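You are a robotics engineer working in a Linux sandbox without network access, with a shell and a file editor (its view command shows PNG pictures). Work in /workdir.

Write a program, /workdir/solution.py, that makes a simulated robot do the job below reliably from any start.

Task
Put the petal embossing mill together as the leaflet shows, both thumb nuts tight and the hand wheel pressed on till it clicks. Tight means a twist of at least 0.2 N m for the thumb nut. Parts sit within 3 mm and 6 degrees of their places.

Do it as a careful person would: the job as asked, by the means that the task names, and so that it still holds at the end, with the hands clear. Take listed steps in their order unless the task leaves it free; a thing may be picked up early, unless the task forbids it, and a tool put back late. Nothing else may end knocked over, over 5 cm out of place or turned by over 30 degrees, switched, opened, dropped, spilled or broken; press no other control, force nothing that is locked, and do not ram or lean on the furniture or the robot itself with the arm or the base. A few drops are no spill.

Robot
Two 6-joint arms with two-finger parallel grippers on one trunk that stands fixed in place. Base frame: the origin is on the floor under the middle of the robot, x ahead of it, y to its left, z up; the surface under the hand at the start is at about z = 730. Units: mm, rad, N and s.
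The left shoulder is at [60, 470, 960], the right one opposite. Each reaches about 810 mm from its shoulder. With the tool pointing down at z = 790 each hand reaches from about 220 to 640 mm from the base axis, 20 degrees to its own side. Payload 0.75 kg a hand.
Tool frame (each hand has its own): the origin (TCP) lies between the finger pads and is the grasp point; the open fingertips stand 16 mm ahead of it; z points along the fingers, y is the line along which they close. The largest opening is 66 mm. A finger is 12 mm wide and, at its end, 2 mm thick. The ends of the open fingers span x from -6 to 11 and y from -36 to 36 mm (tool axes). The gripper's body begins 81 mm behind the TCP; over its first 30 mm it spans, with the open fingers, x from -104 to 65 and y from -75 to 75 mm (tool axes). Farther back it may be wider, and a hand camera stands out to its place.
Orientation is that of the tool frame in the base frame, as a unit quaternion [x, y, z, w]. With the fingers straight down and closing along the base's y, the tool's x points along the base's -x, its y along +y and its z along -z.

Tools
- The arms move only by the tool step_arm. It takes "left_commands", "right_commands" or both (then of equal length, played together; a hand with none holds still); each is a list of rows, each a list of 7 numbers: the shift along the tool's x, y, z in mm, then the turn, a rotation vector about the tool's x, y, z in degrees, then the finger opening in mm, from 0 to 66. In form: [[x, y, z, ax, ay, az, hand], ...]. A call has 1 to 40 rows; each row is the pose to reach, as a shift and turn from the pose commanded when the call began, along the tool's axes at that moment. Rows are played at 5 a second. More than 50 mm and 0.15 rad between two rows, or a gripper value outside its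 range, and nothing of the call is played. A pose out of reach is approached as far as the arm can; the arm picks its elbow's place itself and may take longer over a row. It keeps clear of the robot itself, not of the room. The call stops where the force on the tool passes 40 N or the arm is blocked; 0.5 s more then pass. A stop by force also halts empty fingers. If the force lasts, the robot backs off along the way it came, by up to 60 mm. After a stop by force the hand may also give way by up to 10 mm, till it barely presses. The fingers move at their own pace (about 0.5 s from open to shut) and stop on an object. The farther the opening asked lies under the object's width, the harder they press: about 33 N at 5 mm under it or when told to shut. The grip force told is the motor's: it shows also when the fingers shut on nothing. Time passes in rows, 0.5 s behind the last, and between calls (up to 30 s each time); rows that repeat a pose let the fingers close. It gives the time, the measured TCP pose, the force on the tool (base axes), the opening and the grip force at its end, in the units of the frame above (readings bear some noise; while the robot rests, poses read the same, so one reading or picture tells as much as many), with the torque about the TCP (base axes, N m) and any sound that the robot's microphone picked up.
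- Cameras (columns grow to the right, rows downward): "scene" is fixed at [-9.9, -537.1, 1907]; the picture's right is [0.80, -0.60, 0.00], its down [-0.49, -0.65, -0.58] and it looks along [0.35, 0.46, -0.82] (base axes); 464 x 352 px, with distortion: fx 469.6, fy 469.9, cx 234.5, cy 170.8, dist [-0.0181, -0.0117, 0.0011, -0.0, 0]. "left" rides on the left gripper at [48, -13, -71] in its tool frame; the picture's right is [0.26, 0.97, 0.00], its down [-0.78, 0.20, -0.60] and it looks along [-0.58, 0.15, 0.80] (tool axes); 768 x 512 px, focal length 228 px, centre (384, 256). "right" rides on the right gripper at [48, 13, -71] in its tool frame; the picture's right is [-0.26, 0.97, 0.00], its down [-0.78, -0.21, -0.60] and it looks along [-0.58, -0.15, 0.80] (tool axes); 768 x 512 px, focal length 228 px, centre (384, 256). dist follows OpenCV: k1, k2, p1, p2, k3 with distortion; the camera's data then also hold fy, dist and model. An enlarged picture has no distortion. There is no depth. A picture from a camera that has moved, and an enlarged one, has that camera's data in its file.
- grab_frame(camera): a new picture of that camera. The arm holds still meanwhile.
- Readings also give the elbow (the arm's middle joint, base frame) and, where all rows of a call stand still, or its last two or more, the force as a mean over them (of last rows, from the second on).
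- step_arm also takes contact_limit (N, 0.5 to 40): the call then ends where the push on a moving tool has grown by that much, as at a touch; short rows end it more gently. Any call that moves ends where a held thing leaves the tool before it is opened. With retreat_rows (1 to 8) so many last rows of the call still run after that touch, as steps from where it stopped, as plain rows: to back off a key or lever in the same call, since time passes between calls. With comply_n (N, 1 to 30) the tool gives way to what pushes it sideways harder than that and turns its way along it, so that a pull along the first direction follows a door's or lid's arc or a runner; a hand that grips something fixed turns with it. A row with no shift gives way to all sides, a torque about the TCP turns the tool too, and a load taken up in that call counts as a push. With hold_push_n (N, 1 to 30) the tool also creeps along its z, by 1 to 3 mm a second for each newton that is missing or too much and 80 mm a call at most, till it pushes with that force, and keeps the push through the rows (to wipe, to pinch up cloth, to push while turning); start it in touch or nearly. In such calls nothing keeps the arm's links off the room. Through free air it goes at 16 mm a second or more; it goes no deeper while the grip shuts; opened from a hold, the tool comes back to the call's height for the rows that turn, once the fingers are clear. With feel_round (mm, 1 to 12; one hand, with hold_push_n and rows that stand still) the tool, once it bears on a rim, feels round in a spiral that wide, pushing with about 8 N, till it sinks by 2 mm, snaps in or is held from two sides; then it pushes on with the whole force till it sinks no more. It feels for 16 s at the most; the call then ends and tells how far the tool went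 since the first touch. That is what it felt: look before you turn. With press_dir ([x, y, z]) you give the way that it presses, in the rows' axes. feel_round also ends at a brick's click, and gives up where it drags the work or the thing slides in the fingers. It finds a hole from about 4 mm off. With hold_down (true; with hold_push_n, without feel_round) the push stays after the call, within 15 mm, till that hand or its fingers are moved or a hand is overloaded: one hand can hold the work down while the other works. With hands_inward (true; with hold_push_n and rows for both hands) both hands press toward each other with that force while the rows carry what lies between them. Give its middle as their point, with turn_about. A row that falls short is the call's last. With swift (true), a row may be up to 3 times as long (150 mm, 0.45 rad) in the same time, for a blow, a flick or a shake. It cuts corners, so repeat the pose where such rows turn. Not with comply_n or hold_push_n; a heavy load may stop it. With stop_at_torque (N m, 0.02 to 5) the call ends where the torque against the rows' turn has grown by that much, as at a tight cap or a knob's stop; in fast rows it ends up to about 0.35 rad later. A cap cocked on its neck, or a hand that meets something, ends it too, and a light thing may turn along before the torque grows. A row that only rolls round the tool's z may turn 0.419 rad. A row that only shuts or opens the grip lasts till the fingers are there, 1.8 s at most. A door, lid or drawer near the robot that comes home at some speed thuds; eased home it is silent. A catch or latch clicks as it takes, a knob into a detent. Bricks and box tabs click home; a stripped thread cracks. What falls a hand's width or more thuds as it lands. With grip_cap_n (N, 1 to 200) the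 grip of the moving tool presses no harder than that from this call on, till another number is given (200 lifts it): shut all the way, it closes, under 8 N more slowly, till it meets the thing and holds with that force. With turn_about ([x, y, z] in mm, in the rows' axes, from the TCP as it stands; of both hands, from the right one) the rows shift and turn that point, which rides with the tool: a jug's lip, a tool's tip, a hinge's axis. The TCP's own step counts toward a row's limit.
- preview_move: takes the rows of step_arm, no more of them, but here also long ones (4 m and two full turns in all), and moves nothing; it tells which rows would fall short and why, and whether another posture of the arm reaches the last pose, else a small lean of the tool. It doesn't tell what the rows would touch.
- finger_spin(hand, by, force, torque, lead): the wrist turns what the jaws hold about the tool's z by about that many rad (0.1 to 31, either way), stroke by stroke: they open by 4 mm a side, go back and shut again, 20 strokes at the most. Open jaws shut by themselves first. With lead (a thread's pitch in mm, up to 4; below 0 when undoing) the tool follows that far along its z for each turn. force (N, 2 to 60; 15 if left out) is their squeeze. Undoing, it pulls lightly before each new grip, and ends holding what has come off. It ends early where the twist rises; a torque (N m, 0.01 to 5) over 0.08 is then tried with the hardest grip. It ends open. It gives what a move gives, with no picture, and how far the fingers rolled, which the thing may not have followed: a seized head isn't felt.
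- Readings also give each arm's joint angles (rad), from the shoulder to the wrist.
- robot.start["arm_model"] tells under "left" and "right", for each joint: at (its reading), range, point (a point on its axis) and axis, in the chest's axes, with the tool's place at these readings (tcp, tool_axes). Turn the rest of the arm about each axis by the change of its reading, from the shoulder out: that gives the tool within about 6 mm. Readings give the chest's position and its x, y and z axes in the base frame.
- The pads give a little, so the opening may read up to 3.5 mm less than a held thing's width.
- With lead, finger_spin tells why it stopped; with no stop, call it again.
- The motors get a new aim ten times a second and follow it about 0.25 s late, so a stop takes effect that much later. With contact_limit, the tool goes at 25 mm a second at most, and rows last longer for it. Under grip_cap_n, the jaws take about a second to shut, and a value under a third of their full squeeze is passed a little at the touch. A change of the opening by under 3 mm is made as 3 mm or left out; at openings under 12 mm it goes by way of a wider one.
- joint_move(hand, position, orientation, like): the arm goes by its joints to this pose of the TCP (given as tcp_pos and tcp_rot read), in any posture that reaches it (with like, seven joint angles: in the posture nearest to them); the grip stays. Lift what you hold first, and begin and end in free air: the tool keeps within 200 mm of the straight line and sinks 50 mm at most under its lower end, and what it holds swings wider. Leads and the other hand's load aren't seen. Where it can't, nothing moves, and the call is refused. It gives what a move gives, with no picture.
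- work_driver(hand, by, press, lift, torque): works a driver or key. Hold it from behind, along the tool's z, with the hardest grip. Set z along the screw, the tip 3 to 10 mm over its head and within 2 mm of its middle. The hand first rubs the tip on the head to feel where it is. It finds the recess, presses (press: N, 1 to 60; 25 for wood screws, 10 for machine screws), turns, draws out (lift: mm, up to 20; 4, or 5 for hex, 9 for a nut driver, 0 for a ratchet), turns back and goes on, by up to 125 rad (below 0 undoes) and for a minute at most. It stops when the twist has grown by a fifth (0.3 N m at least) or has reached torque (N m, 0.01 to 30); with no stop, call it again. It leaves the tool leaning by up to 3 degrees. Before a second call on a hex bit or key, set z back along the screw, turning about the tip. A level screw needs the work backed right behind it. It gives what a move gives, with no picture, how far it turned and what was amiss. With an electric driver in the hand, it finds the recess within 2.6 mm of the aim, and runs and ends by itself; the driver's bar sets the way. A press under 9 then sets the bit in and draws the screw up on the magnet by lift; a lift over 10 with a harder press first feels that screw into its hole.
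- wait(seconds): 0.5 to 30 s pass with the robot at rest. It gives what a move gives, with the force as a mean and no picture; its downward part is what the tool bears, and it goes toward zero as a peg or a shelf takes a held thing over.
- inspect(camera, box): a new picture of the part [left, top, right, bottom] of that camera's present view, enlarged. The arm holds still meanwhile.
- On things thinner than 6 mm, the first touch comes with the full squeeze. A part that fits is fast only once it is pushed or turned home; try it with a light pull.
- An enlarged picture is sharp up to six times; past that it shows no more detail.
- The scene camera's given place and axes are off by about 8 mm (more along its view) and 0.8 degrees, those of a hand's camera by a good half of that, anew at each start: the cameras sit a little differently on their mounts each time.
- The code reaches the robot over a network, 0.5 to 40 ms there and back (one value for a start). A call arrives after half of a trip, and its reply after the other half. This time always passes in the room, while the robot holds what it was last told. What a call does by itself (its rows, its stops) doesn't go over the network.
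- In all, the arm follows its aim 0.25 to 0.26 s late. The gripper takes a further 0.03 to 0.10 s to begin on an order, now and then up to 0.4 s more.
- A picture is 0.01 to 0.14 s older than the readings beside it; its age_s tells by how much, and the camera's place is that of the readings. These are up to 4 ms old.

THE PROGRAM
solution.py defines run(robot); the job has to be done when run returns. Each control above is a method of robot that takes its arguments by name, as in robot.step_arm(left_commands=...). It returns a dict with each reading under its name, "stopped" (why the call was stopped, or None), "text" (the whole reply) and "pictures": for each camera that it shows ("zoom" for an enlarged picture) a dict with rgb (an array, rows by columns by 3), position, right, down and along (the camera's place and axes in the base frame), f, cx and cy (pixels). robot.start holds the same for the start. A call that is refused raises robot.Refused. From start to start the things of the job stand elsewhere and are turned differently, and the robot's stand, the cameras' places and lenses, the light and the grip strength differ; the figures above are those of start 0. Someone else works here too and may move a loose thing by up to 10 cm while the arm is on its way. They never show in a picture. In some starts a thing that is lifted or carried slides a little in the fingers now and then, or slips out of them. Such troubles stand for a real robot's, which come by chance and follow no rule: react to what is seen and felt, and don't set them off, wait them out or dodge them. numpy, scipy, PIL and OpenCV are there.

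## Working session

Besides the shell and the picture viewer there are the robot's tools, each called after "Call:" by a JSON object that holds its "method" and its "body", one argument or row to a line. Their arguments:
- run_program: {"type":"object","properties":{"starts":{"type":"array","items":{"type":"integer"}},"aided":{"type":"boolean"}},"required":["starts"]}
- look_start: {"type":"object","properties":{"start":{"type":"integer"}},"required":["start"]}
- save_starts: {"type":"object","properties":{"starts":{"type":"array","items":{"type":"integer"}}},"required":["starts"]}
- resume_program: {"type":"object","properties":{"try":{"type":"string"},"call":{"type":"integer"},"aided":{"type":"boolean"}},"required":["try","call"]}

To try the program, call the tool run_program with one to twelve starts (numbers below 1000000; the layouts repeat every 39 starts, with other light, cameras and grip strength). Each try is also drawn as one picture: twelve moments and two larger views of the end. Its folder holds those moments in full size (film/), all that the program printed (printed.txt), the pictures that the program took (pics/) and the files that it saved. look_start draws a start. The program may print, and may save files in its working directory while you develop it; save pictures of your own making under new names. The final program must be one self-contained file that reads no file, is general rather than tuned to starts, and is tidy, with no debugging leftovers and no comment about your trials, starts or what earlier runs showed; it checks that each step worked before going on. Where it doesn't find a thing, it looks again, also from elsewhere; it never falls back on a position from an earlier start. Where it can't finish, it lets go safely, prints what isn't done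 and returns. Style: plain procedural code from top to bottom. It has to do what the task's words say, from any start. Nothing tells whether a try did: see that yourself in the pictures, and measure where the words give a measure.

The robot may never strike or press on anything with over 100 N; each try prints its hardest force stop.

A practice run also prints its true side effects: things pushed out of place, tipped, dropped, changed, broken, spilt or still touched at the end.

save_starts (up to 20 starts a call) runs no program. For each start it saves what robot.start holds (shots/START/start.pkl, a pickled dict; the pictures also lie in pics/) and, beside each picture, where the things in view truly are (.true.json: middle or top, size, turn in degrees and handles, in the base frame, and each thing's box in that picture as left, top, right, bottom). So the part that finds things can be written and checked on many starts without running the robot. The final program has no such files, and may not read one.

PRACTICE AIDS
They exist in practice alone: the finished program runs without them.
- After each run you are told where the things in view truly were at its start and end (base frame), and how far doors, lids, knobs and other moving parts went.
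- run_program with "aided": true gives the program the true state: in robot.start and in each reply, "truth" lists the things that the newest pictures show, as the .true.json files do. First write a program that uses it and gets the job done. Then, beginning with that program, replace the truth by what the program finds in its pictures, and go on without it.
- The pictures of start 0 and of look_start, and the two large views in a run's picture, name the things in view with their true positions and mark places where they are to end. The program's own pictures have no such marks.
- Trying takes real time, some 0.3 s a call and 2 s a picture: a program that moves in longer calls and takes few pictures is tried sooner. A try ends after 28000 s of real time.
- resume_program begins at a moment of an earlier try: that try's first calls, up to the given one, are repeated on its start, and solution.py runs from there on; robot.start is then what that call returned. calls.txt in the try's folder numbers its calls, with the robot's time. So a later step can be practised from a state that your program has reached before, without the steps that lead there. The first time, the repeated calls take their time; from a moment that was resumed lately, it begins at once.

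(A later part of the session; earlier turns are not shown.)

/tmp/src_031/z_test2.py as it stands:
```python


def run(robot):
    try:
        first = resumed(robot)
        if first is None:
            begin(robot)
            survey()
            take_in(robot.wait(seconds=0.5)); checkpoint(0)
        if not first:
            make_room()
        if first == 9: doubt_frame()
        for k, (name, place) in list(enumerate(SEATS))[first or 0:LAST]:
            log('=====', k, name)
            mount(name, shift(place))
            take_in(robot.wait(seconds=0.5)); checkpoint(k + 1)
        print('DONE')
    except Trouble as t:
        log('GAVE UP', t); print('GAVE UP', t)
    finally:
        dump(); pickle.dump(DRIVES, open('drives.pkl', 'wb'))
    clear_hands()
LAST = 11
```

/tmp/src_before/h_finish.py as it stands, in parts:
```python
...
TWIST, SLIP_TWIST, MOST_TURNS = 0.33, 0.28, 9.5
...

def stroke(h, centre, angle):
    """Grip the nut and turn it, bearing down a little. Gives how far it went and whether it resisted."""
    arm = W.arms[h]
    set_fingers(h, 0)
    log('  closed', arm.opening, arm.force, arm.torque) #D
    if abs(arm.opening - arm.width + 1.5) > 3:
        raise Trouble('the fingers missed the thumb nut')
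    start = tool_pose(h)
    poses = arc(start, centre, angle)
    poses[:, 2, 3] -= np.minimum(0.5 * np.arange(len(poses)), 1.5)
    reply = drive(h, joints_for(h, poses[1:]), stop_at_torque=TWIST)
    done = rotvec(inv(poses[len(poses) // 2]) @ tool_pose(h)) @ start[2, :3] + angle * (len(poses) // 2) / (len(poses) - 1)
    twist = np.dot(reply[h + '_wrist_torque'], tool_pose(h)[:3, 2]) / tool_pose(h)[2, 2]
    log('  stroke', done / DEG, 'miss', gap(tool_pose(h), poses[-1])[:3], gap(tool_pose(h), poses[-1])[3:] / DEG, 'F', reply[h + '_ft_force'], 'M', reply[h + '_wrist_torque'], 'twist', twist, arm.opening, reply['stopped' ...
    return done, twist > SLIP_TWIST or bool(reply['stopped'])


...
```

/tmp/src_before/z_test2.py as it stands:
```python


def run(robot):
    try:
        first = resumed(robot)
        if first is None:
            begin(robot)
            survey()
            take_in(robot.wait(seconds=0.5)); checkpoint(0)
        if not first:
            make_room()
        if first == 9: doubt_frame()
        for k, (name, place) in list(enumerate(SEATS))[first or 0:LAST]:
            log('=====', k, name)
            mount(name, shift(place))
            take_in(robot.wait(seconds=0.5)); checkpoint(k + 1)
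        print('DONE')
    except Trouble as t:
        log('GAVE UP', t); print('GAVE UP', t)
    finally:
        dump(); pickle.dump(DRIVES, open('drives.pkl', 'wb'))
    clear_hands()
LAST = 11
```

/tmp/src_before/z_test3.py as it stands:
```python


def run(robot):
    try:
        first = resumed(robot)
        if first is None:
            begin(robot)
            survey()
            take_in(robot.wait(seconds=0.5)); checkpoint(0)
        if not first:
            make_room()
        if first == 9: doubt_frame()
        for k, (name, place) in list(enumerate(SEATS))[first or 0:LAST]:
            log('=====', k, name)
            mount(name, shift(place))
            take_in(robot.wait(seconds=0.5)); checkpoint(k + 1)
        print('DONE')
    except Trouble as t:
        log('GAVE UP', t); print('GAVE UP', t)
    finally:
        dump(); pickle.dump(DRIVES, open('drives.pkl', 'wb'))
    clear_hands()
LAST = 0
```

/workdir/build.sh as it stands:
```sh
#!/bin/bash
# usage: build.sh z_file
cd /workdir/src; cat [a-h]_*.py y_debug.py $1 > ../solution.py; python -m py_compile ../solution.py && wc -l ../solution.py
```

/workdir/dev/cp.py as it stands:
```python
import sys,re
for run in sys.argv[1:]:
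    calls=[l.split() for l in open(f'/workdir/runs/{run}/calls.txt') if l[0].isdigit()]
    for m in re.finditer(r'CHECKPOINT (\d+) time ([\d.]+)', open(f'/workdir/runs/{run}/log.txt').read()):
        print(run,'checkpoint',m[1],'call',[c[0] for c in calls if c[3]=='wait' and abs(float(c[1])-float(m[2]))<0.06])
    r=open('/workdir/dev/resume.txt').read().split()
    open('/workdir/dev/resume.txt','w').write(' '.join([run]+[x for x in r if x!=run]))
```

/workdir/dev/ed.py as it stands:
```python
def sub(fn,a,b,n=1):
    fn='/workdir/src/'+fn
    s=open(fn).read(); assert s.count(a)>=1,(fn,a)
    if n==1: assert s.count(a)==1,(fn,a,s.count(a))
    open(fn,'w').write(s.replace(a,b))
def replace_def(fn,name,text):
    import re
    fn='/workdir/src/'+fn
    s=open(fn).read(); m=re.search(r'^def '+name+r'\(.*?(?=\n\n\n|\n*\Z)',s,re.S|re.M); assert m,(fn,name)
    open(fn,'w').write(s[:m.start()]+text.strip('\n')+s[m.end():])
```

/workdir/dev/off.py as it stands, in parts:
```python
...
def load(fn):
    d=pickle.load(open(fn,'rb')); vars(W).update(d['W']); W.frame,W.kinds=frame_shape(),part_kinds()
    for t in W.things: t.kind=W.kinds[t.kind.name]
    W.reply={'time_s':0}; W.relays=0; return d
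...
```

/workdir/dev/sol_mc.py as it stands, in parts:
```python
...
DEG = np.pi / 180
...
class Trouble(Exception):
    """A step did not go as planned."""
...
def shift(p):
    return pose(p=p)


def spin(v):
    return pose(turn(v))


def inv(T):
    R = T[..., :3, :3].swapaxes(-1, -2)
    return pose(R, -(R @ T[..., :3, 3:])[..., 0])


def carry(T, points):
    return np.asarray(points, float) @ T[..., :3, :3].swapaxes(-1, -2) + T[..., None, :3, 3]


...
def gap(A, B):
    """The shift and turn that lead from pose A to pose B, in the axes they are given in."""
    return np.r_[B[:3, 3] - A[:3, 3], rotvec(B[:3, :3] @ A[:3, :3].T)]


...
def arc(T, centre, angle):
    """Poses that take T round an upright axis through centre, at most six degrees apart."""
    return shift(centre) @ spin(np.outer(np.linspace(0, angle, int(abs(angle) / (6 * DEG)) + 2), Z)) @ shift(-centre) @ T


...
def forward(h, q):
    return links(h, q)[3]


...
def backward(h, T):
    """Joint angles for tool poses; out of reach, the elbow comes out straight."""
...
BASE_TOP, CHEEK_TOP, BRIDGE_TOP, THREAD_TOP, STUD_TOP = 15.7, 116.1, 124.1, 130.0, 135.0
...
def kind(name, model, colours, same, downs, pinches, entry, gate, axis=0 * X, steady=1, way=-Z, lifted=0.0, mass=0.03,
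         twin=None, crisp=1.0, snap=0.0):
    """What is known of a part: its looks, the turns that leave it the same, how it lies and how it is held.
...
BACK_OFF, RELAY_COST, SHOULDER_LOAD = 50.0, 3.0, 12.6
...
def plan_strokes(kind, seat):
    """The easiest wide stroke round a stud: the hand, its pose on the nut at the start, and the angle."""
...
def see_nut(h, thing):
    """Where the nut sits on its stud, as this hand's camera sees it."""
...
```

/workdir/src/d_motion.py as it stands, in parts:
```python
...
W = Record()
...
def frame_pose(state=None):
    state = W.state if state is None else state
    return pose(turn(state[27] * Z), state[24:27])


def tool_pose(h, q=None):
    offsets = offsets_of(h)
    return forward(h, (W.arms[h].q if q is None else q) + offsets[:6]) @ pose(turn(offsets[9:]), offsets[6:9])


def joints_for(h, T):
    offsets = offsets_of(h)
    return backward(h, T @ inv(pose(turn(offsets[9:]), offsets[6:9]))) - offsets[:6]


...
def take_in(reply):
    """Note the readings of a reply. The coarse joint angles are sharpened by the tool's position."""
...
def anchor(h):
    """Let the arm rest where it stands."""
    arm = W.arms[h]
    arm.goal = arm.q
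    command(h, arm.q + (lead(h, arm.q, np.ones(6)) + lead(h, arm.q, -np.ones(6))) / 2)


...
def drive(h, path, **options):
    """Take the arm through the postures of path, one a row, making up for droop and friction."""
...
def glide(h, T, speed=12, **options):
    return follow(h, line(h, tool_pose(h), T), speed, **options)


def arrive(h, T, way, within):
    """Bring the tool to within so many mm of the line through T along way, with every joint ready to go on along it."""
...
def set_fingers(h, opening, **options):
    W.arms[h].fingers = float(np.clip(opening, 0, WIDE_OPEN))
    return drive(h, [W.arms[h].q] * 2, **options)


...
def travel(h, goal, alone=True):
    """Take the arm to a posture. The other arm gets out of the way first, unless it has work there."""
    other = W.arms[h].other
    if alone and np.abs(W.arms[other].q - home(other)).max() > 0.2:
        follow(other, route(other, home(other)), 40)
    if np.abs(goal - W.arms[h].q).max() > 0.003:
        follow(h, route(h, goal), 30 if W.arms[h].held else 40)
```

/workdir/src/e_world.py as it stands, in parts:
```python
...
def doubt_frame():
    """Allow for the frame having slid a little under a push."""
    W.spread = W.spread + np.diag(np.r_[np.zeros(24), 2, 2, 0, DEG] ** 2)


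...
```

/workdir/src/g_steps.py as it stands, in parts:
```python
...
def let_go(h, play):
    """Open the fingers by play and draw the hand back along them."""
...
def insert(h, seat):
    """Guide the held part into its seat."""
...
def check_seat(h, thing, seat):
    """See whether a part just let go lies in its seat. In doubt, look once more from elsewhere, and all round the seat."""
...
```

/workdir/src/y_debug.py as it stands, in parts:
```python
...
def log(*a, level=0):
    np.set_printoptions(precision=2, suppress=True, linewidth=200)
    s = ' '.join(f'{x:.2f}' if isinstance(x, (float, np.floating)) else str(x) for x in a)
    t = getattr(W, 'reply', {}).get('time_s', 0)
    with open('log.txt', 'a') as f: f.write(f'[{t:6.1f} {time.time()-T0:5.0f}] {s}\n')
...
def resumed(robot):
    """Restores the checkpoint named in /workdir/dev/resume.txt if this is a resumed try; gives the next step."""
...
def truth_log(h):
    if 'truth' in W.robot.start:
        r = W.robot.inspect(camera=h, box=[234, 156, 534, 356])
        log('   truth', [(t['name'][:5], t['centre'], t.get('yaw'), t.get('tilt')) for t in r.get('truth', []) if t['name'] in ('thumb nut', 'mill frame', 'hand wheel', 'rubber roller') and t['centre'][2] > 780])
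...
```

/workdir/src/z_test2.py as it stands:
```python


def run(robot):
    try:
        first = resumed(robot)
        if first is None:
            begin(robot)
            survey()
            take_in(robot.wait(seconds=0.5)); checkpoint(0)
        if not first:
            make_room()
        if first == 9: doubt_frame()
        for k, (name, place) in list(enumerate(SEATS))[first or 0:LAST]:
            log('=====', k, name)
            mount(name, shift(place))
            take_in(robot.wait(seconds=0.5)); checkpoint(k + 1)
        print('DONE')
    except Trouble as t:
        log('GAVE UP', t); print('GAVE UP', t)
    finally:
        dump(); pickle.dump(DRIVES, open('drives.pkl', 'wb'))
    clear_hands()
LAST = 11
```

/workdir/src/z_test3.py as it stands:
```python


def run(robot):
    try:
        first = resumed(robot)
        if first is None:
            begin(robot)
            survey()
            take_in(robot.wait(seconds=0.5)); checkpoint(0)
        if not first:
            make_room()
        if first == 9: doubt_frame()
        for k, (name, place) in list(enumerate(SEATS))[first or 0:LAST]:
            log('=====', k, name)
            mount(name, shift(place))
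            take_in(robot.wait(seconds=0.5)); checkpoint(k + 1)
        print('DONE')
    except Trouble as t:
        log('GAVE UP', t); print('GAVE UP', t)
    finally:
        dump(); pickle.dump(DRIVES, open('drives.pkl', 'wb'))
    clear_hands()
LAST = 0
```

```bash
cd /workdir; grep -H " strokes " runs/036_*/log.txt | sed -E 's/runs\/036_start([0-9]+)\/log.txt:\[[^]]*\]/\1/' | cut -c1-75; for d in runs/036_*; do echo "$d: $(grep -E ' stroke | strokes ' $d/log.txt | sed -E 's/.* strokes .*/|/; s/.* stroke (-?[0-9]+)\.[0-9]+ .*twist (-?[0-9.]+) [0-9.]+ (None|stopped).*/\1:\2\3/; s/None//; s/stopped/S/' | tr '\n' ' ' | awk -F'|' '{for(i=2;i<=NF;i++){n=split($i,a," "); printf "[%d] ",n; for(j=n-4;j<=n;j++) printf "%s ",a[j]; printf "   "}}')"; done
```

```text
149 strokes left 1.93 angle -105.00 tool z [ 0.25  0.07 -0.97] x [-0.93 -0.
149 strokes left 2.73 angle -90.00 tool z [ 0.61 -0.   -0.79] x [-0.79  0. 
162 strokes left 1.69 angle -120.00 tool z [ 0.25  0.07 -0.97] x [-0.93 -0.
162 strokes right 2.08 angle -120.00 tool z [-0.16  0.47 -0.87] x [ 0.27 -0
163 strokes left 1.74 angle -120.00 tool z [ 0.25  0.07 -0.97] x [-0.93 -0.
163 strokes right 1.99 angle -105.00 tool z [-0.09  0.37 -0.92] x [ 0.22 -0
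164 strokes left 0.90 angle -180.00 tool z [ 0.  0. -1.] x [-0.7  -0.71 -0.
164 strokes right 1.47 angle -135.00 tool z [-0.07  0.11 -0.99] x [ 0.51 -0
165 strokes left 1.73 angle -120.00 tool z [ 0.25  0.07 -0.97] x [-0.93 -0.
165 strokes right 1.97 angle -120.00 tool z [-0.11  0.37 -0.92] x [ 0.27 -0
166 strokes left 0.89 angle -180.00 tool z [ 0.  0. -1.] x [-0.7  -0.71 -0.
166 strokes right 1.29 angle -180.00 tool z [-0.  0. -1.] x [ 0.28 -0.96 -0
167 strokes left 1.42 angle -180.00 tool z [ 0. -0. -1.] x [-1.  0. -0.] q 
167 strokes left 2.26 angle -90.00 tool z [ 0.38 -0.   -0.92] x [-0.92  0. 
168 strokes left 0.88 angle -180.00 tool z [ 0.  0. -1.] x [-0.49 -0.87 -0.
168 strokes left 1.66 angle -135.00 tool z [ 0.25  0.07 -0.97] x [-0.93 -0.
169 strokes left 2.30 angle -105.00 tool z [ 0.48  0.13 -0.87] x [-0.84 -0.
169 strokes right 2.56 angle -90.00 tool z [ 0.    0.5  -0.87] x [-0.   -0.
170 strokes left 2.45 angle -105.00 tool z [ 0.48  0.12 -0.87] x [-0.84 -0.
170 strokes right 2.52 angle -90.00 tool z [ 0.03  0.5  -0.87] x [-0.05 -0.
171 strokes left 1.59 angle -120.00 tool z [ 0.25  0.07 -0.97] x [-0.93 -0.
171 strokes right 1.95 angle -120.00 tool z [-0.12  0.36 -0.92] x [ 0.28 -0
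172 strokes left 0.88 angle -180.00 tool z [ 0.  0. -1.] x [-0.71 -0.7  -0.
172 strokes left 0.89 angle -180.00 tool z [ 0.  0. -1.] x [-0.85 -0.52 -0.
runs/036_start149: [22] -104:0.00 -104:-0.05 -104:0.06 -102:0.65 -10:-0.16S    [26] -89:-0.13 -89:-0.15 -89:-0.16 -36:-0.10S -38:-0.20S    
runs/036_start162: [20] -119:0.02 -119:-0.09 -119:0.02 -54:-0.40S -11:-0.16S    [20] -119:0.03 -119:0.03 -119:-0.01 -118:0.36 -22:-0.06S    
runs/036_start163: [20] -119:-0.06 -119:0.02 -119:0.05 -118:0.38 -31:-0.21S    [23] -104:-0.05 -104:-0.01 -103:0.24 -19:-0.22S -26:-0.37S    
runs/036_start164: [14] -179:0.03 -179:-0.01 -180:-0.02 -44:-0.24S -11:0.10S    [18] -134:0.04 -134:0.01 -133:0.22 -7:-0.35S -11:-0.42S    
runs/036_start165: [20] -119:-0.04 -119:0.04 -119:0.12 -27:-0.22S -31:-0.28S    [20] -119:-0.00 -119:-0.09 -119:-0.03 -73:-0.06S -29:-0.13S    
runs/036_start166: [14] -179:0.02 -179:0.04 -179:0.08 -32:-0.24S -38:-0.18S    [14] -179:0.03 -179:0.06 -179:0.03 -48:-0.16S -5:-0.36S    
runs/036_start167: [14] -179:0.07 -179:0.02 -179:0.17 -15:-0.30S -22:0.06S    [26] -89:0.05 -89:-0.05 -89:0.11 -27:-0.31S -35:-0.35S    
runs/036_start168: [14] -179:0.02 -179:0.07 -179:0.04 -60:-0.06S -17:-0.08S    [19] -134:0.03 -134:0.22 -133:0.18 -22:-0.04S -22:-0.01S    
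runs/036_start169: [22] -104:-0.18 -104:-0.11 -104:0.01 -103:0.30 -12:0.14S    [27] -89:-0.08 -89:0.01 -89:0.03 -11:0.13S -11:0.05S    
runs/036_start170: [24] -105:-0.13 -104:-0.04 -105:-0.14 -79:-0.12S -34:-0.20S    [26] -89:-0.11 -89:-0.12 -89:-0.07 -40:-0.19S -3:-0.07S    
runs/036_start171: [20] -119:-0.03 -119:0.08 -119:-0.01 -37:-0.25S -2:0.04S    [20] -119:0.07 -118:-0.01 -118:0.03 -37:-0.18S -2:-0.04S    
runs/036_start172: [14] -179:0.09 -179:0.00 -179:0.11 -27:-0.23S -36:-0.36S    [14] -179:0.07 -179:0.09 -179:0.01 -49:-0.19S -6:-0.21S    
```

```bash
cd /workdir; python3 dev/cp.py 036_start172 | grep "checkpoint 9"; cat > src/z_exp13.py <<'EOF'


def yaws(h, c):
    r = W.robot.grab_frame(camera=h)
    d = {t['name']: t.get('yaw') for t in r.get('truth', []) if t['name'] == 'mill frame' or t['name'] == 'thumb nut' and np.linalg.norm(t['centre'][:2] - c[:2]) < 20}
    return d.get('thumb nut'), d.get('mill frame')


def roll(h, angles, **options):
    arm = W.arms[h]
    rows = [[0, 0, 0, 0, 0, float(a), arm.fingers] for a in angles]
    r = take_in(W.robot.step_arm(**{h + '_commands': rows}, **options))
    arm.aim = backward(h, forward(h, arm.aim) @ spin(angles[-1] * DEG * Z))
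    return np.dot(r[h + '_wrist_torque'], tool_pose(h)[:3, 2]) / tool_pose(h)[2, 2], arm.q[5] / DEG


def run(robot):
    resumed(robot)
    for thing in [t for t in W.things if t.kind.name == 'thumb nut']:
        seat = shift((THREAD_TOP - BRIDGE_TOP) * Z) @ thing.seat
        thing.seat, keep_seat = None, thing.seat
        h, hold, angle = plan_strokes(thing.kind, seat)
        arm = W.arms[h]
        hold = spin(-70 * DEG * Z) @ hold
        hold[:2, 3] = 0
        arm.width, arm.fingers = thing.kind.widths[0], thing.kind.widths[0] + 13
        travel(h, joints_for(h, shift(thing.T[:3, 3]) @ hold @ shift(-BACK_OFF * Z)))
        glide(h, shift(see_nut(h, thing)) @ hold @ shift(-12 * Z), 8)
        c = see_nut(h, thing)
        def there():
            arm.fingers = arm.width + 13
            anchor(h); set_fingers(h, arm.width + 13)
            T = shift(see_nut(h, thing)) @ hold
            drive(h, joints_for(h, arc(tool_pose(h), c, gap(tool_pose(h), T)[5])))
            arrive(h, T, T[:3, 2], 0.6)
        there()
        print(h, hold[:3, 2], 'as left', yaws(h, c))
        for tq in (0.2,):
            r = take_in(robot.finger_spin(hand=h, by=1.5, force=60, torque=tq, lead=1.0))
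            print('spin', tq, yaws(h, c), r['stopped'], [l for l in r['text'].split('\n') if 'roll' in l or 'twist' in l])
            there()
        set_fingers(h, 0)
        print('undo', roll(h, np.arange(1, 12) * -6.0), yaws(h, c))
        there(); set_fingers(h, 0)
        print('undo', roll(h, np.arange(1, 12) * -6.0), yaws(h, c))
        for k in range(2):
            there(); set_fingers(h, 0)
            for j in range(12):
                tw, q = roll(h, [7.0])
                print(f'  twist {tw:5.2f} joint {q:7.1f}', yaws(h, c))
        there(); set_fingers(h, 0)
        print('undo', roll(h, np.arange(1, 12) * -6.0), yaws(h, c))
        there(); set_fingers(h, 0)
        print('undo', roll(h, np.arange(1, 12) * -6.0), yaws(h, c))
        for tq in (0.1, 0.2, 0.2, 0.3, 0.4, 0.6):
            there()
            r = take_in(robot.finger_spin(hand=h, by=3, force=60, torque=tq, lead=1.0))
            print('spin', tq, yaws(h, c), r['stopped'], [l for l in r['text'].split('\n') if 'roll' in l or 'twist' in l])
        there()
        let_go(h, 13)
        thing.seat = keep_seat
EOF
./build.sh z_exp13.py
```

```text
036_start172 checkpoint 9 call ['631']
2289 ../solution.py
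```

Call:
{"method": "resume_program", "body": {
  "try": "036_start172",
  "call": 631,
  "aided": true
}}

```text
start 172: the program ran to its end; ended at 1516 s after 382 calls; force stops 0; side effects: none; picture: runs/039_start172/film.png
truly, at the start (base frame, mm): rubber roller middle [290.0, 410.0, 763.0], turned 137.0 degrees; brass vein roller middle [290.0, -160.0, 763.0], turned 178.0 degrees; bearing block middle [375.0, 347.0, 755.0], turned 66.0 degrees; pressure block middle [536.0, 126.0, 747.0], turned 81.0 degrees; bearing block middle [330.0, 255.0, 755.0], turned -35.0 degrees; pressure block middle [200.0, 74.0, 744.0], turned -125.0 degrees; bridge plate middle [470.0, 400.0, 753.0], turned -90.0 degrees; feed table middle [531.0, -194.0, 761.0], turned -51.0 degrees; thumb nut middle [368.0, 461.0, 746.0], turned 124.0 degrees; thumb nut middle [428.0, -163.0, 746.0], turned 180.0 degrees; hand wheel middle [450.0, -206.0, 773.0], turned 90.0 degrees; mill frame middle [396.0, 130.0, 806.0], turned -90.0 degrees; purple craft board middle [380.0, 130.0, 751.0], turned -90.0 degrees; embossing mill leaflet middle [718.0, 154.0, 863.0], turned -91.0 degrees
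truly, at the end (base frame, mm): rubber roller middle [411.0, 119.0, 797.0], turned -3.0 degrees; pressure block middle [409.0, 66.0, 846.0], turned 87.0 degrees; bearing block middle [409.0, 66.0, 822.0], turned 87.0 degrees; bridge plate middle [411.0, 129.0, 859.0], turned -93.0 degrees; feed table middle [531.0, -196.0, 761.0], turned -51.0 degrees; thumb nut middle [390.0, 67.0, 870.0], turned -98.0 degrees; hand wheel middle [450.0, -208.0, 773.0], turned 90.0 degrees; mill frame middle [398.0, 129.0, 806.0], turned -93.0 degrees; purple craft board middle [380.0, 128.0, 751.0], turned -90.0 degrees; teal painting shirt middle [472.0, -629.0, 762.0], its own corners (two of the hem, then the upper outer ends) [[551.0, -625.0, 731.0], [479.0, -633.0, 731.0], [423.0, -531.0, 731.0], [527.0, -706.0, 731.0]], the middle of its top edge [388.0, -607.0, 735.0], 20% lying open; embossing mill leaflet middle [718.0, 154.0, 863.0], turned -91.0 degrees
rose to the torque asked for']
spin 0.6 (None, -98.0) the grip shut on nothing ['fingers rolled: 1.082']
left [ 0. -0. -1.] as left (-96.0, -98.0)
spin 0.2 (-96.0, -98.0) the twist at the wrist rose to the torque asked for ['fingers rolled: 0.0', 'stopped: the twist at the wrist rose to the torque asked for']
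undo (np.float64(-0.0065654071513053325), np.float64(78.0941474763312)) (-94.0, -97.0)
undo (np.float64(-0.07750238419617386), np.float64(77.92226013779197)) (-46.0, -97.0)
  twist  0.07 joint     5.9 (-54.0, -97.0)
  twist  0.10 joint    -1.2 (-61.0, -97.0)
  twist  0.14 joint    -7.9 (-68.0, -97.0)
  twist  0.20 joint   -14.7 (-74.0, -97.0)
  twist  0.34 joint   -21.0 (-81.0, -97.0)
  twist  0.38 joint   -27.9 (-87.0, -97.0)
  twist  0.38 joint   -35.0 (-88.0, -97.0)
  twist  0.13 joint   -42.4 (-89.0, -97.0)
  twist  0.22 joint   -49.8 (-89.0, -97.0)
  twist  0.41 joint   -55.9 (-89.0, -97.0)
  twist  0.42 joint   -62.9 (-89.0, -97.0)
  twist -0.07 joint   -71.6 (-89.0, -97.0)
  twist  0.21 joint     6.6 (-89.0, -97.0)
  twist  0.21 joint    -0.5 (-89.0, -97.0)
  twist  0.38 joint    -6.9 (-89.0, -97.0)
  twist  0.27 joint   -14.3 (-89.0, -97.0)
  twist  0.43 joint   -20.8 (-89.0, -97.0)
  twist  0.31 joint   -28.5 (-89.0, -97.0)
  twist  0.27 joint   -35.2 (-90.0, -97.0)
  twist  0.20 joint   -42.7 (-90.0, -97.0)
  twist  0.39 joint   -49.1 (-90.0, -97.0)
  twist  0.30 joint   -56.4 (-90.0, -97.0)
  twist -0.03 joint   -64.4 (-90.0, -97.0)
  twist  0.04 joint   -70.9 (-90.0, -97.0)
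undo (np.float64(-0.028070052948052353), np.float64(78.0941474763312)) (-45.0, -97.0)
undo (np.float64(-0.078895857462552), np.float64(77.8076685787658)) (20.0, -97.0)
spin 0.1 (-62.0, -97.0) the twist at the wrist rose to the torque asked for ['fingers rolled: 1.414', 'stopped: the twist at the wrist rose to the torque asked for']
spin 0.2 (-85.0, -97.0) the twist at the wrist rose to the torque asked for ['fingers rolled: 0.733', 'stopped: the twist at the wrist rose to the torque asked for']
spin 0.2 (-89.0, -97.0) the twist at the wrist rose to the torque asked for ['fingers rolled: 0.559', 'stopped: the twist at the wrist rose to the torque asked for']
spin 0.3 (-102.0, -98.0) the grip shut on nothing ['fingers rolled: 1.396']
spin 0.4 (-103.0, -98.0) the twist at the wrist rose to the torque asked for ['fingers rolled: 0.401', 'stopped: the twist at the wrist rose to the torque asked for']
spin 0.6 (-98.0, -93.0) the grip shut on nothing ['fingers rolled: 0.489']
```

```bash
cd /workdir; head -42 runs/039_start172/printed.txt | cut -c1-130
```

```text
left [ 0. -0. -1.] as left (31.0, -89.0)
spin 0.2 (31.0, -89.0) the twist at the wrist rose to the torque asked for ['fingers rolled: 0.227', 'stopped: the twist at the wr
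undo (np.float64(-0.10198422935505633), np.float64(79.81302086172367)) (32.0, -89.0)
undo (np.float64(-0.09388679495305602), np.float64(79.58383774367134)) (31.0, -90.0)
  twist  0.09 joint     7.9 (30.0, -92.0)
  twist  0.27 joint     1.3 (30.0, -92.0)
  twist  0.54 joint    -4.9 (30.0, -92.0)
  twist  0.50 joint   -11.9 (30.0, -92.0)
  twist  0.32 joint   -19.2 (29.0, -92.0)
  twist  0.30 joint   -26.7 (29.0, -92.0)
  twist  0.45 joint   -33.0 (29.0, -92.0)
  twist  0.44 joint   -40.0 (29.0, -92.0)
  twist  0.08 joint   -48.8 (27.0, -93.0)
  twist -0.08 joint   -50.2 (27.0, -93.0)
  twist -0.04 joint   -56.4 (27.0, -93.0)
  twist -0.01 joint   -63.5 (27.0, -93.0)
  twist  0.16 joint     7.9 (27.0, -93.0)
  twist  0.20 joint     1.2 (27.0, -93.0)
  twist  0.43 joint    -5.4 (27.0, -93.0)
  twist  0.55 joint   -11.8 (27.0, -93.0)
  twist  0.34 joint   -19.4 (26.0, -93.0)
  twist  0.22 joint   -27.1 (26.0, -93.0)
  twist  0.35 joint   -33.8 (26.0, -93.0)
  twist  0.59 joint   -39.7 (26.0, -93.0)
  twist  0.38 joint   -47.3 (26.0, -93.0)
  twist -0.04 joint   -55.7 (25.0, -94.0)
  twist  0.09 joint   -62.2 (25.0, -94.0)
  twist  0.06 joint   -69.0 (25.0, -94.0)
undo (np.float64(-0.2741611648626461), np.float64(78.78169683048819)) (25.0, -94.0)
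undo (np.float64(0.007341731862855128), np.float64(57.29577951308232)) (None, -99.0)
spin 0.1 (None, -99.0) the twist at the wrist rose to the torque asked for ['fingers rolled: 0.087', 'stopped: the twist at the wr
spin 0.2 (None, -99.0) the twist at the wrist rose to the torque asked for ['fingers rolled: 0.332', 'stopped: the twist at the wr
spin 0.2 (None, -99.0) the twist at the wrist rose to the torque asked for ['fingers rolled: 0.122', 'stopped: the twist at the wr
spin 0.3 (None, -99.0) the twist at the wrist rose to the torque asked for ['fingers rolled: 0.489', 'stopped: the twist at the wr
spin 0.4 (None, -99.0) the twist at the wrist rose to the torque asked for ['fingers rolled: 0.489', 'stopped: the twist at the wr
spin 0.6 (None, -98.0) the grip shut on nothing ['fingers rolled: 1.082']
left [ 0. -0. -1.] as left (-96.0, -98.0)
spin 0.2 (-96.0, -98.0) the twist at the wrist rose to the torque asked for ['fingers rolled: 0.0', 'stopped: the twist at the wri
undo (np.float64(-0.0065654071513053325), np.float64(78.0941474763312)) (-94.0, -97.0)
undo (np.float64(-0.07750238419617386), np.float64(77.92226013779197)) (-46.0, -97.0)
  twist  0.07 joint     5.9 (-54.0, -97.0)
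  twist  0.10 joint    -1.2 (-61.0, -97.0)
```

```bash
cd /workdir; cat > /tmp/strokes.py <<'EOF'
import re,glob,numpy as np
n=0; odd=0; rows=[]
for f in sorted(glob.glob('/workdir/runs/0[23][0-9]_start*/log.txt')):
    if int(f.split('runs/')[1][:3])<29: continue
    for part in open(f).read().split(' strokes ')[1:]:
        part=part.split('CHECKPOINT')[0]
        s=[(float(m[1]),float(m[2]),m[3]!='None') for m in re.finditer(r' stroke (-?[\d.]+) .*twist (-?[\d.]+) [\d.]+ (None|stopped)',part)]
        hard=[t>0.28 or st for a,t,st in s]; n+=len(s)
        early=[i for i in range(len(s)-2) if hard[i]]
        tot=-sum(a for a,_,_ in s)
        if early or not 2100<tot<2420: print(f.split('/')[3],len(s),'total %.0f'%tot,[(i,s[i]) for i in early][:4])
        if len(s)>2: rows.append((tot,-s[-1][0]-s[-2][0]))
print(n,len(rows),np.percentile(np.array(rows),[0,5,25,50,75,95,100],axis=0).round())
EOF
python3 /tmp/strokes.py
```

```text
029_start0 37 total 2617 []
029_start0 48 total 2712 [(37, (-24.88, -0.14, True)), (41, (-58.95, 0.29, False))]
029_start11 2 total 59 []
029_start11 2 total 60 []
030_start9 22 total 2449 [(18, (-118.75, 0.36, False))]
031_start26 22 total 2309 [(18, (-32.51, -0.31, True))]
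034_start32 28 total 2355 [(24, (-36.43, -0.07, True))]
034_start38 28 total 2314 [(24, (-45.83, -0.12, True))]
035_start120 35 total 2760 [(24, (-39.82, -0.13, True)), (26, (-3.06, -0.17, True)), (31, (-13.41, 0.04, True))]
035_start121 2 total 87 []
036_start170 24 total 2420 []
037_start163 0 total 0 []
037_start163 0 total 0 []
038_start163 0 total 0 []
038_start163 0 total 0 []
039_start172 0 total 0 []
039_start172 0 total 0 []
2554 125 [[2.154e+03 2.000e+00]
 [2.185e+03 2.300e+01]
 [2.203e+03 4.400e+01]
 [2.220e+03 5.800e+01]
 [2.250e+03 7.700e+01]
 [2.372e+03 1.400e+02]
 [2.760e+03 3.590e+02]]
```

```bash
cd /workdir; sed -n 1,8p src/h_finish.py; sed -n 38,75p src/h_finish.py
```

```text
# ---------------------------------------------------------------- screwing a nut down

TWIST, SLIP_TWIST, MOST_TURNS = 0.33, 0.28, 9.5


def see_nut(h, thing):

def tighten(thing, seat):
    """Screw a nut down stroke by stroke, until it sits on the bridge and resists twice running."""
    h, hold, angle = plan_strokes(thing.kind, seat)
    arm, turned, resisted = W.arms[h], 0.0, 0
    arm.width, arm.fingers = thing.kind.widths[0], thing.kind.widths[0] + 13
    travel(h, joints_for(h, shift(thing.T[:3, 3]) @ hold @ shift(-BACK_OFF * Z)))
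    glide(h, shift(see_nut(h, thing)) @ hold @ shift(-12 * Z), 8)
    try:
        while resisted < 2 and -turned < 2 * np.pi * MOST_TURNS:
            centre = see_nut(h, thing)
            miss = gap(tool_pose(h), shift(centre) @ hold)
            log(' nut at', carry(inv(frame_pose()), [centre])[0], 'turned', turned / DEG, 'miss', miss[:3], miss[3:] / DEG); truth_log(h) #D
            if np.linalg.norm(miss[:3]) > 2:
                arrive(h, shift(centre) @ hold, hold[:3, 2], 1.2)
            done, hard = stroke(h, centre, angle)
            turned, resisted = turned + done, (resisted + 1) * hard
            set_fingers(h, arm.width + 13)
            if resisted < 2:
                drive(h, joints_for(h, arc(shift(centre) @ hold, centre, done)[::-1]))
    finally:
        doubt_frame()
        let_go(h, 13)
    lowered = shift((BRIDGE_TOP - THREAD_TOP) * Z) @ seat
    if resisted < 2 or not check_seat(h, thing, lowered):
        raise Trouble('the thumb nut does not come tight')
    return lowered


# ---------------------------------------------------------------- the job

def make_room():
    """Before the mill grows, bring the parts that it would hem in out into the open, the easiest first."""
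    for _ in range(ATTEMPTS):
        hemmed_in = [t for t in W.things if not t.kind.lifted and late_pick(t, t.T, []) is None]
        if holding() or not hemmed_in:
            break
        thing = min(hemmed_in, key=lambda t: (rough_pick(t) or Record(cost=np.inf)).cost)
```

```bash
cd /workdir; python3 - <<'EOF'
import sys; sys.path.insert(0,'/workdir/dev')
from ed import sub, replace_def
sub('h_finish.py',"TWIST, SLIP_TWIST, MOST_TURNS = 0.33, 0.28, 9.5","TWIST, SLIP_TWIST, MOST_TURNS, LAST_STROKE = 0.33, 0.28, 9.5, -45 * DEG")
sub('h_finish.py',"def stroke(h, centre, angle):","def stroke(h, centre, angle, **options):")
sub('h_finish.py',"joints_for(h, poses[1:]), stop_at_torque=TWIST)","joints_for(h, poses[1:]), **options)")
replace_def('h_finish.py','tighten','''
def tighten(thing, seat):
    """Screw a nut down stroke by stroke until it sits on the bridge and resists.

    The joints' friction can end a stroke early, so a last one goes on regardless, until the pads slide round the nut.
    """
    h, hold, angle = plan_strokes(thing.kind, seat)
    arm, resisted, tight = W.arms[h], [], False
    arm.width, arm.fingers = thing.kind.widths[0], thing.kind.widths[0] + 13
    travel(h, joints_for(h, shift(thing.T[:3, 3]) @ hold @ shift(-BACK_OFF * Z)))
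    glide(h, shift(see_nut(h, thing)) @ hold @ shift(-12 * Z), 8)
    try:
        while not tight and -angle * len(resisted) < 2 * np.pi * MOST_TURNS:
            centre = see_nut(h, thing)
            log(' nut at', carry(inv(frame_pose()), [centre])[0], 'strokes so far', len(resisted)); truth_log(h) #D
            if np.linalg.norm(gap(tool_pose(h), shift(centre) @ hold)[:3]) > 2:
                arrive(h, shift(centre) @ hold, hold[:3, 2], 1.2)
            if sum(resisted[-3:]) == 2:
                stroke(h, centre, LAST_STROKE)
                tight = True
            else:
                done, hard = stroke(h, centre, angle, stop_at_torque=TWIST)
                resisted.append(hard)
                set_fingers(h, arm.width + 13)
                drive(h, joints_for(h, arc(shift(centre) @ hold, centre, done)[::-1]))
    finally:
        doubt_frame()
        let_go(h, 13)
    lowered = shift((BRIDGE_TOP - THREAD_TOP) * Z) @ seat
    if not tight or not check_seat(h, thing, lowered):
        raise Trouble('the thumb nut does not come tight')
    return lowered
''')
EOF
sed -i "s/'strokes so far'/'so far'/" src/h_finish.py; grep -n -A10 "^def let_go" src/g_steps.py; python3 dev/cp.py 036_start169 036_start170 | grep -E "checkpoint (7|8) "
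```

```text
12:def let_go(h, play):
13-    """Open the fingers by play and draw the hand back along them."""
14-    arm = W.arms[h]
15-    thing, arm.held = arm.held, None
16-    if thing:
17-        thing.T = tool_pose(h) @ arm.grip
18-    set_fingers(h, max(arm.width, arm.opening if thing else 0) + play)
19-    glide(h, tool_pose(h) @ shift(-BACK_OFF * Z), 8)
20-
21-
22-def pick(thing, choice):
036_start169 checkpoint 7 call ['393']
036_start169 checkpoint 8 call ['555']
036_start170 checkpoint 7 call ['452']
036_start170 checkpoint 8 call ['641']
```

```bash
cd /workdir; sed 's/^LAST = 11/LAST = 9/' src/z_test2.py > src/z_test3.py; ./build.sh z_test3.py
```

```text
2256 ../solution.py
```

Call:
{"method": "resume_program", "body": {
  "try": "036_start169",
  "call": 555,
  "aided": true
}}

```text
start 169: the program ran to its end; ended at 1202 s after 225 calls; force stops 0; side effects: none; picture: runs/040_start169/film.png
truly, at the start (base frame, mm): rubber roller middle [390.0, 310.0, 763.0], turned 114.0 degrees; brass vein roller middle [390.0, -260.0, 763.0], turned -166.0 degrees; bearing block middle [522.0, 174.0, 755.0], turned 141.0 degrees; pressure block middle [596.0, 191.0, 747.0], turned -130.0 degrees; bearing block middle [456.0, 218.0, 755.0], turned -58.0 degrees; pressure block middle [539.0, -121.0, 747.0], turned 41.0 degrees; bridge plate middle [570.0, 300.0, 753.0], turned -90.0 degrees; feed table middle [313.0, -186.0, 761.0], turned -162.0 degrees; thumb nut middle [509.0, 326.0, 746.0], turned 115.0 degrees; thumb nut middle [384.0, 165.0, 746.0], turned -24.0 degrees; hand wheel middle [550.0, -306.0, 773.0], turned 90.0 degrees; mill frame middle [496.0, 30.0, 806.0], turned -90.0 degrees; purple craft board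 middle [480.0, 30.0, 751.0], turned -90.0 degrees
truly, at the end (base frame, mm): rubber roller middle [511.0, 21.0, 797.0], turned 0.0 degrees; brass vein roller middle [512.0, 30.0, 833.0], turned 0.0 degrees; bearing block middle [512.0, -32.0, 822.0], turned -90.0 degrees; bearing block middle [512.0, 92.0, 822.0], turned -90.0 degrees; pressure block middle [512.0, -32.0, 846.0], turned -90.0 degrees; bridge plate middle [511.0, 29.0, 859.0], turned -90.0 degrees; feed table middle [313.0, -186.0, 761.0], turned -162.0 degrees; thumb nut middle [530.0, 92.0, 870.0], turned -62.0 degrees; thumb nut middle [492.0, -32.0, 870.0], turned -164.0 degrees; hand wheel middle [550.0, -307.0, 773.0], turned 90.0 degrees; teal painting shirt middle [572.0, -729.0, 762.0], its own corners (two of the hem, then the upper outer ends) [[651.0, -725.0, 731.0], [579.0, -733.0, 731.0], [523.0, -631.0, 731.0], [627.0, -806.0, 731.0]], the middle of its top edge [488.0, -707.0, 735.0], 20% lying open
DONE
```

```bash
cd /workdir; grep -E " stroke |truth" runs/040_start169/log.txt | tail -10 | sed -E 's/miss .* twist/twist/' | cut -c1-220
```

```text
[1152.1  2145]    truth [('rubbe', [511.0, 21.0, 797.0], 0.0, 90), ('thumb', [530.0, 92.0, 870.0], -62.0, 0), ('thumb', [492.0, -32.0, 871.0], -52.0, 0), ('mill ', [497.0, 30.0, 806.0], -90.0, 0)]
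[1158.5  2163]   stroke -89.45 twist 0.09 25.50 None
[1163.8  2171]    truth [('rubbe', [511.0, 21.0, 797.0], 0.0, 90), ('thumb', [530.0, 92.0, 870.0], -62.0, 0), ('thumb', [492.0, -32.0, 870.0], -144.0, 0), ('mill ', [497.0, 30.0, 806.0], -90.0, 0)]
[1169.8  2188]   stroke -89.85 twist -0.09 24.80 None
[1175.5  2199]    truth [('rubbe', [511.0, 21.0, 797.0], 0.0, 90), ('thumb', [530.0, 92.0, 870.0], -62.0, 0), ('thumb', [492.0, -32.0, 870.0], -162.0, 0), ('mill ', [497.0, 30.0, 806.0], -90.0, 0)]
[1178.7  2208]   stroke -8.06 twist 0.16 24.40 stopped in row 3 (right hand): the torque grew by the amount asked; the commanded pose is now the measured one
[1181.8  2216]    truth [('rubbe', [511.0, 21.0, 797.0], 0.0, 90), ('thumb', [530.0, 92.0, 870.0], -62.0, 0), ('thumb', [492.0, -32.0, 870.0], -164.0, 0), ('mill ', [497.0, 30.0, 806.0], -90.0, 0)]
[1185.1  2226]   stroke -12.04 twist 0.11 24.80 stopped in row 4 (right hand): the torque grew by the amount asked; the commanded pose is now the measured one
[1188.4  2234]    truth [('rubbe', [511.0, 21.0, 797.0], 0.0, 90), ('thumb', [530.0, 92.0, 870.0], -62.0, 0), ('thumb', [492.0, -32.0, 870.0], -164.0, 0), ('mill ', [497.0, 30.0, 806.0], -90.0, 0)]
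[1192.0  2244]   stroke -44.91 twist -0.04 24.80 None
```

```bash
cd /workdir; grep -l "truth \[" runs/*/log.txt; cat > /tmp/tot.py <<'EOF'
import re,glob,ast,sys,numpy as np
for f in sorted(glob.glob('/workdir/runs/*/log.txt')):
    txt=open(f).read()
    if 'truth [' not in txt: continue
    for part in txt.split(' strokes ')[1:]:
        part=part.split('CHECKPOINT')[0]
        tr=[ast.literal_eval(m[1]) for m in re.finditer(r'truth (\[.*\])',part)]
        if len(tr)<5: continue
        top=max([t for t in tr[0] if t[0]=='thumb'],key=lambda t:t[1][2])
        ys=[];zs=[];fr=[]
        for row in tr:
            n=[t for t in row if t[0]=='thumb' and np.linalg.norm(np.subtract(t[1][:2],top[1][:2]))<25]
            F=[t[2] for t in row if t[0]=='mill ']
            if n: ys.append(n[0][2]); zs.append(n[0][1][2]); fr.append(F[0] if F else np.nan)
        d=-(np.diff(ys)-20)%360-20
        print(f.split('/')[3],'z',zs[0],zs[1],zs[-1],'first',d[:3],'last',d[-5:],'total',d.sum(),'frame',fr[0],fr[-1])
EOF
python3 /tmp/tot.py; grep -h -o "finger_force[^,]*" runs/036_start149/calls.txt | head -3; head -c 600 runs/036_start149/calls.txt
```

```text
runs/015_start7/log.txt
runs/016_start7/log.txt
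runs/017_start7/log.txt
runs/018_start7/log.txt
runs/019_start7/log.txt
runs/020_start7/log.txt
runs/021_start7/log.txt
runs/022_start7/log.txt
runs/023_start7/log.txt
runs/024_start7/log.txt
runs/027_start1/log.txt
runs/040_start169/log.txt
018_start7 z 876.0 876.0 870.0 first [120. 112. 123.] last [121. 107. 124.  44.   0.] total 2201.0 frame -90.0 -91.0
018_start7 z 876.0 876.0 870.0 first [117.  93. 104.] last [103. 108. 104.  87.   1.] total 2188.0 frame -91.0 -90.0
040_start169 z 876.0 876.0 870.0 first [89. 91. 89.] last [92. 92. 18.  2.  0.] total 2191.0 frame -90.0 -90.0
1 2.5 s joint_move
2 3.2 s joint_move
3 7.8 s step_arm
4 11.2 s step_arm
5 11.2 s grab_frame
6 14.6 s step_arm
7 18.4 s step_arm
8 18.4 s grab_frame
9 18.5 s inspect
10 26.6 s step_arm
11 26.7 s grab_frame
12 26.7 s inspect
13 32.1 s step_arm
14 32.1 s grab_frame
15 32.1 s inspect
16 40.9 s step_arm
17 45.4 s step_arm
18 45.5 s grab_frame
19 45.5 s inspect
20 50.0 s step_arm
21 50.1 s grab_frame
22 50.1 s inspect
23 58.9 s step_arm
24 62.4 s step_arm
25 62.4 s grab_frame
26 62.5 s inspect
27 63.0 s inspect
28 63.3 s inspect
29 63.7 s inspect
30 64.0 s inspect
31 68.4 s step_arm
32 68.4 s grab_
```

```bash
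cd /workdir; cat > /tmp/fx.py <<'EOF'
import sys,importlib.util,pickle,glob,numpy as np
spec=importlib.util.spec_from_file_location('solution','/workdir/dev/sol_mc.py'); S=importlib.util.module_from_spec(spec); sys.modules['solution']=S; spec.loader.exec_module(S)
r={}
for f in sorted(glob.glob('/workdir/runs/029_start*/state_0.pkl')+glob.glob('/workdir/runs/03*_start*/state_0.pkl')):
    k=int(f.split('start')[1].split('/')[0])%39
    r[k]=pickle.load(open(f,'rb'))['W']['state'][24:26].round(-1).astype(int)
print(' '.join(f'{k}:{v[0]},{v[1]}' for k,v in sorted(r.items())))
EOF
python3 /tmp/fx.py; python3 - <<'EOF'
import sys; sys.path.insert(0,'/workdir/dev')
from ed import sub
sub('h_finish.py',"twist, arm.opening, reply['stopped']) #D","twist, arm.opening, reply['stopped'], 'grip', reply[h + '_finger_force']) #D")
sub('h_finish.py',"    lowered = shift((BRIDGE_TOP - THREAD_TOP) * Z) @ seat\n","    truth_log(h) #D\n    lowered = shift((BRIDGE_TOP - THREAD_TOP) * Z) @ seat\n")
EOF
./build.sh z_test2.py
```

```text
0:560,30 1:520,90 2:410,30 3:510,30 4:410,180 5:460,30 6:460,30 7:460,30 8:410,30 9:460,30 10:400,30 11:510,130 12:410,80 13:510,30 14:510,20 15:450,30 16:400,130 17:460,30 18:500,80 19:510,180 20:470,30 21:460,130 22:460,30 23:560,30 24:450,130 25:470,20 26:470,40 27:410,80 28:520,80 29:510,80 30:560,20 31:410,80 32:510,80 33:460,30 34:410,180 35:410,80 36:460,130 37:560,130 38:510,90
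2257 ../solution.py
```

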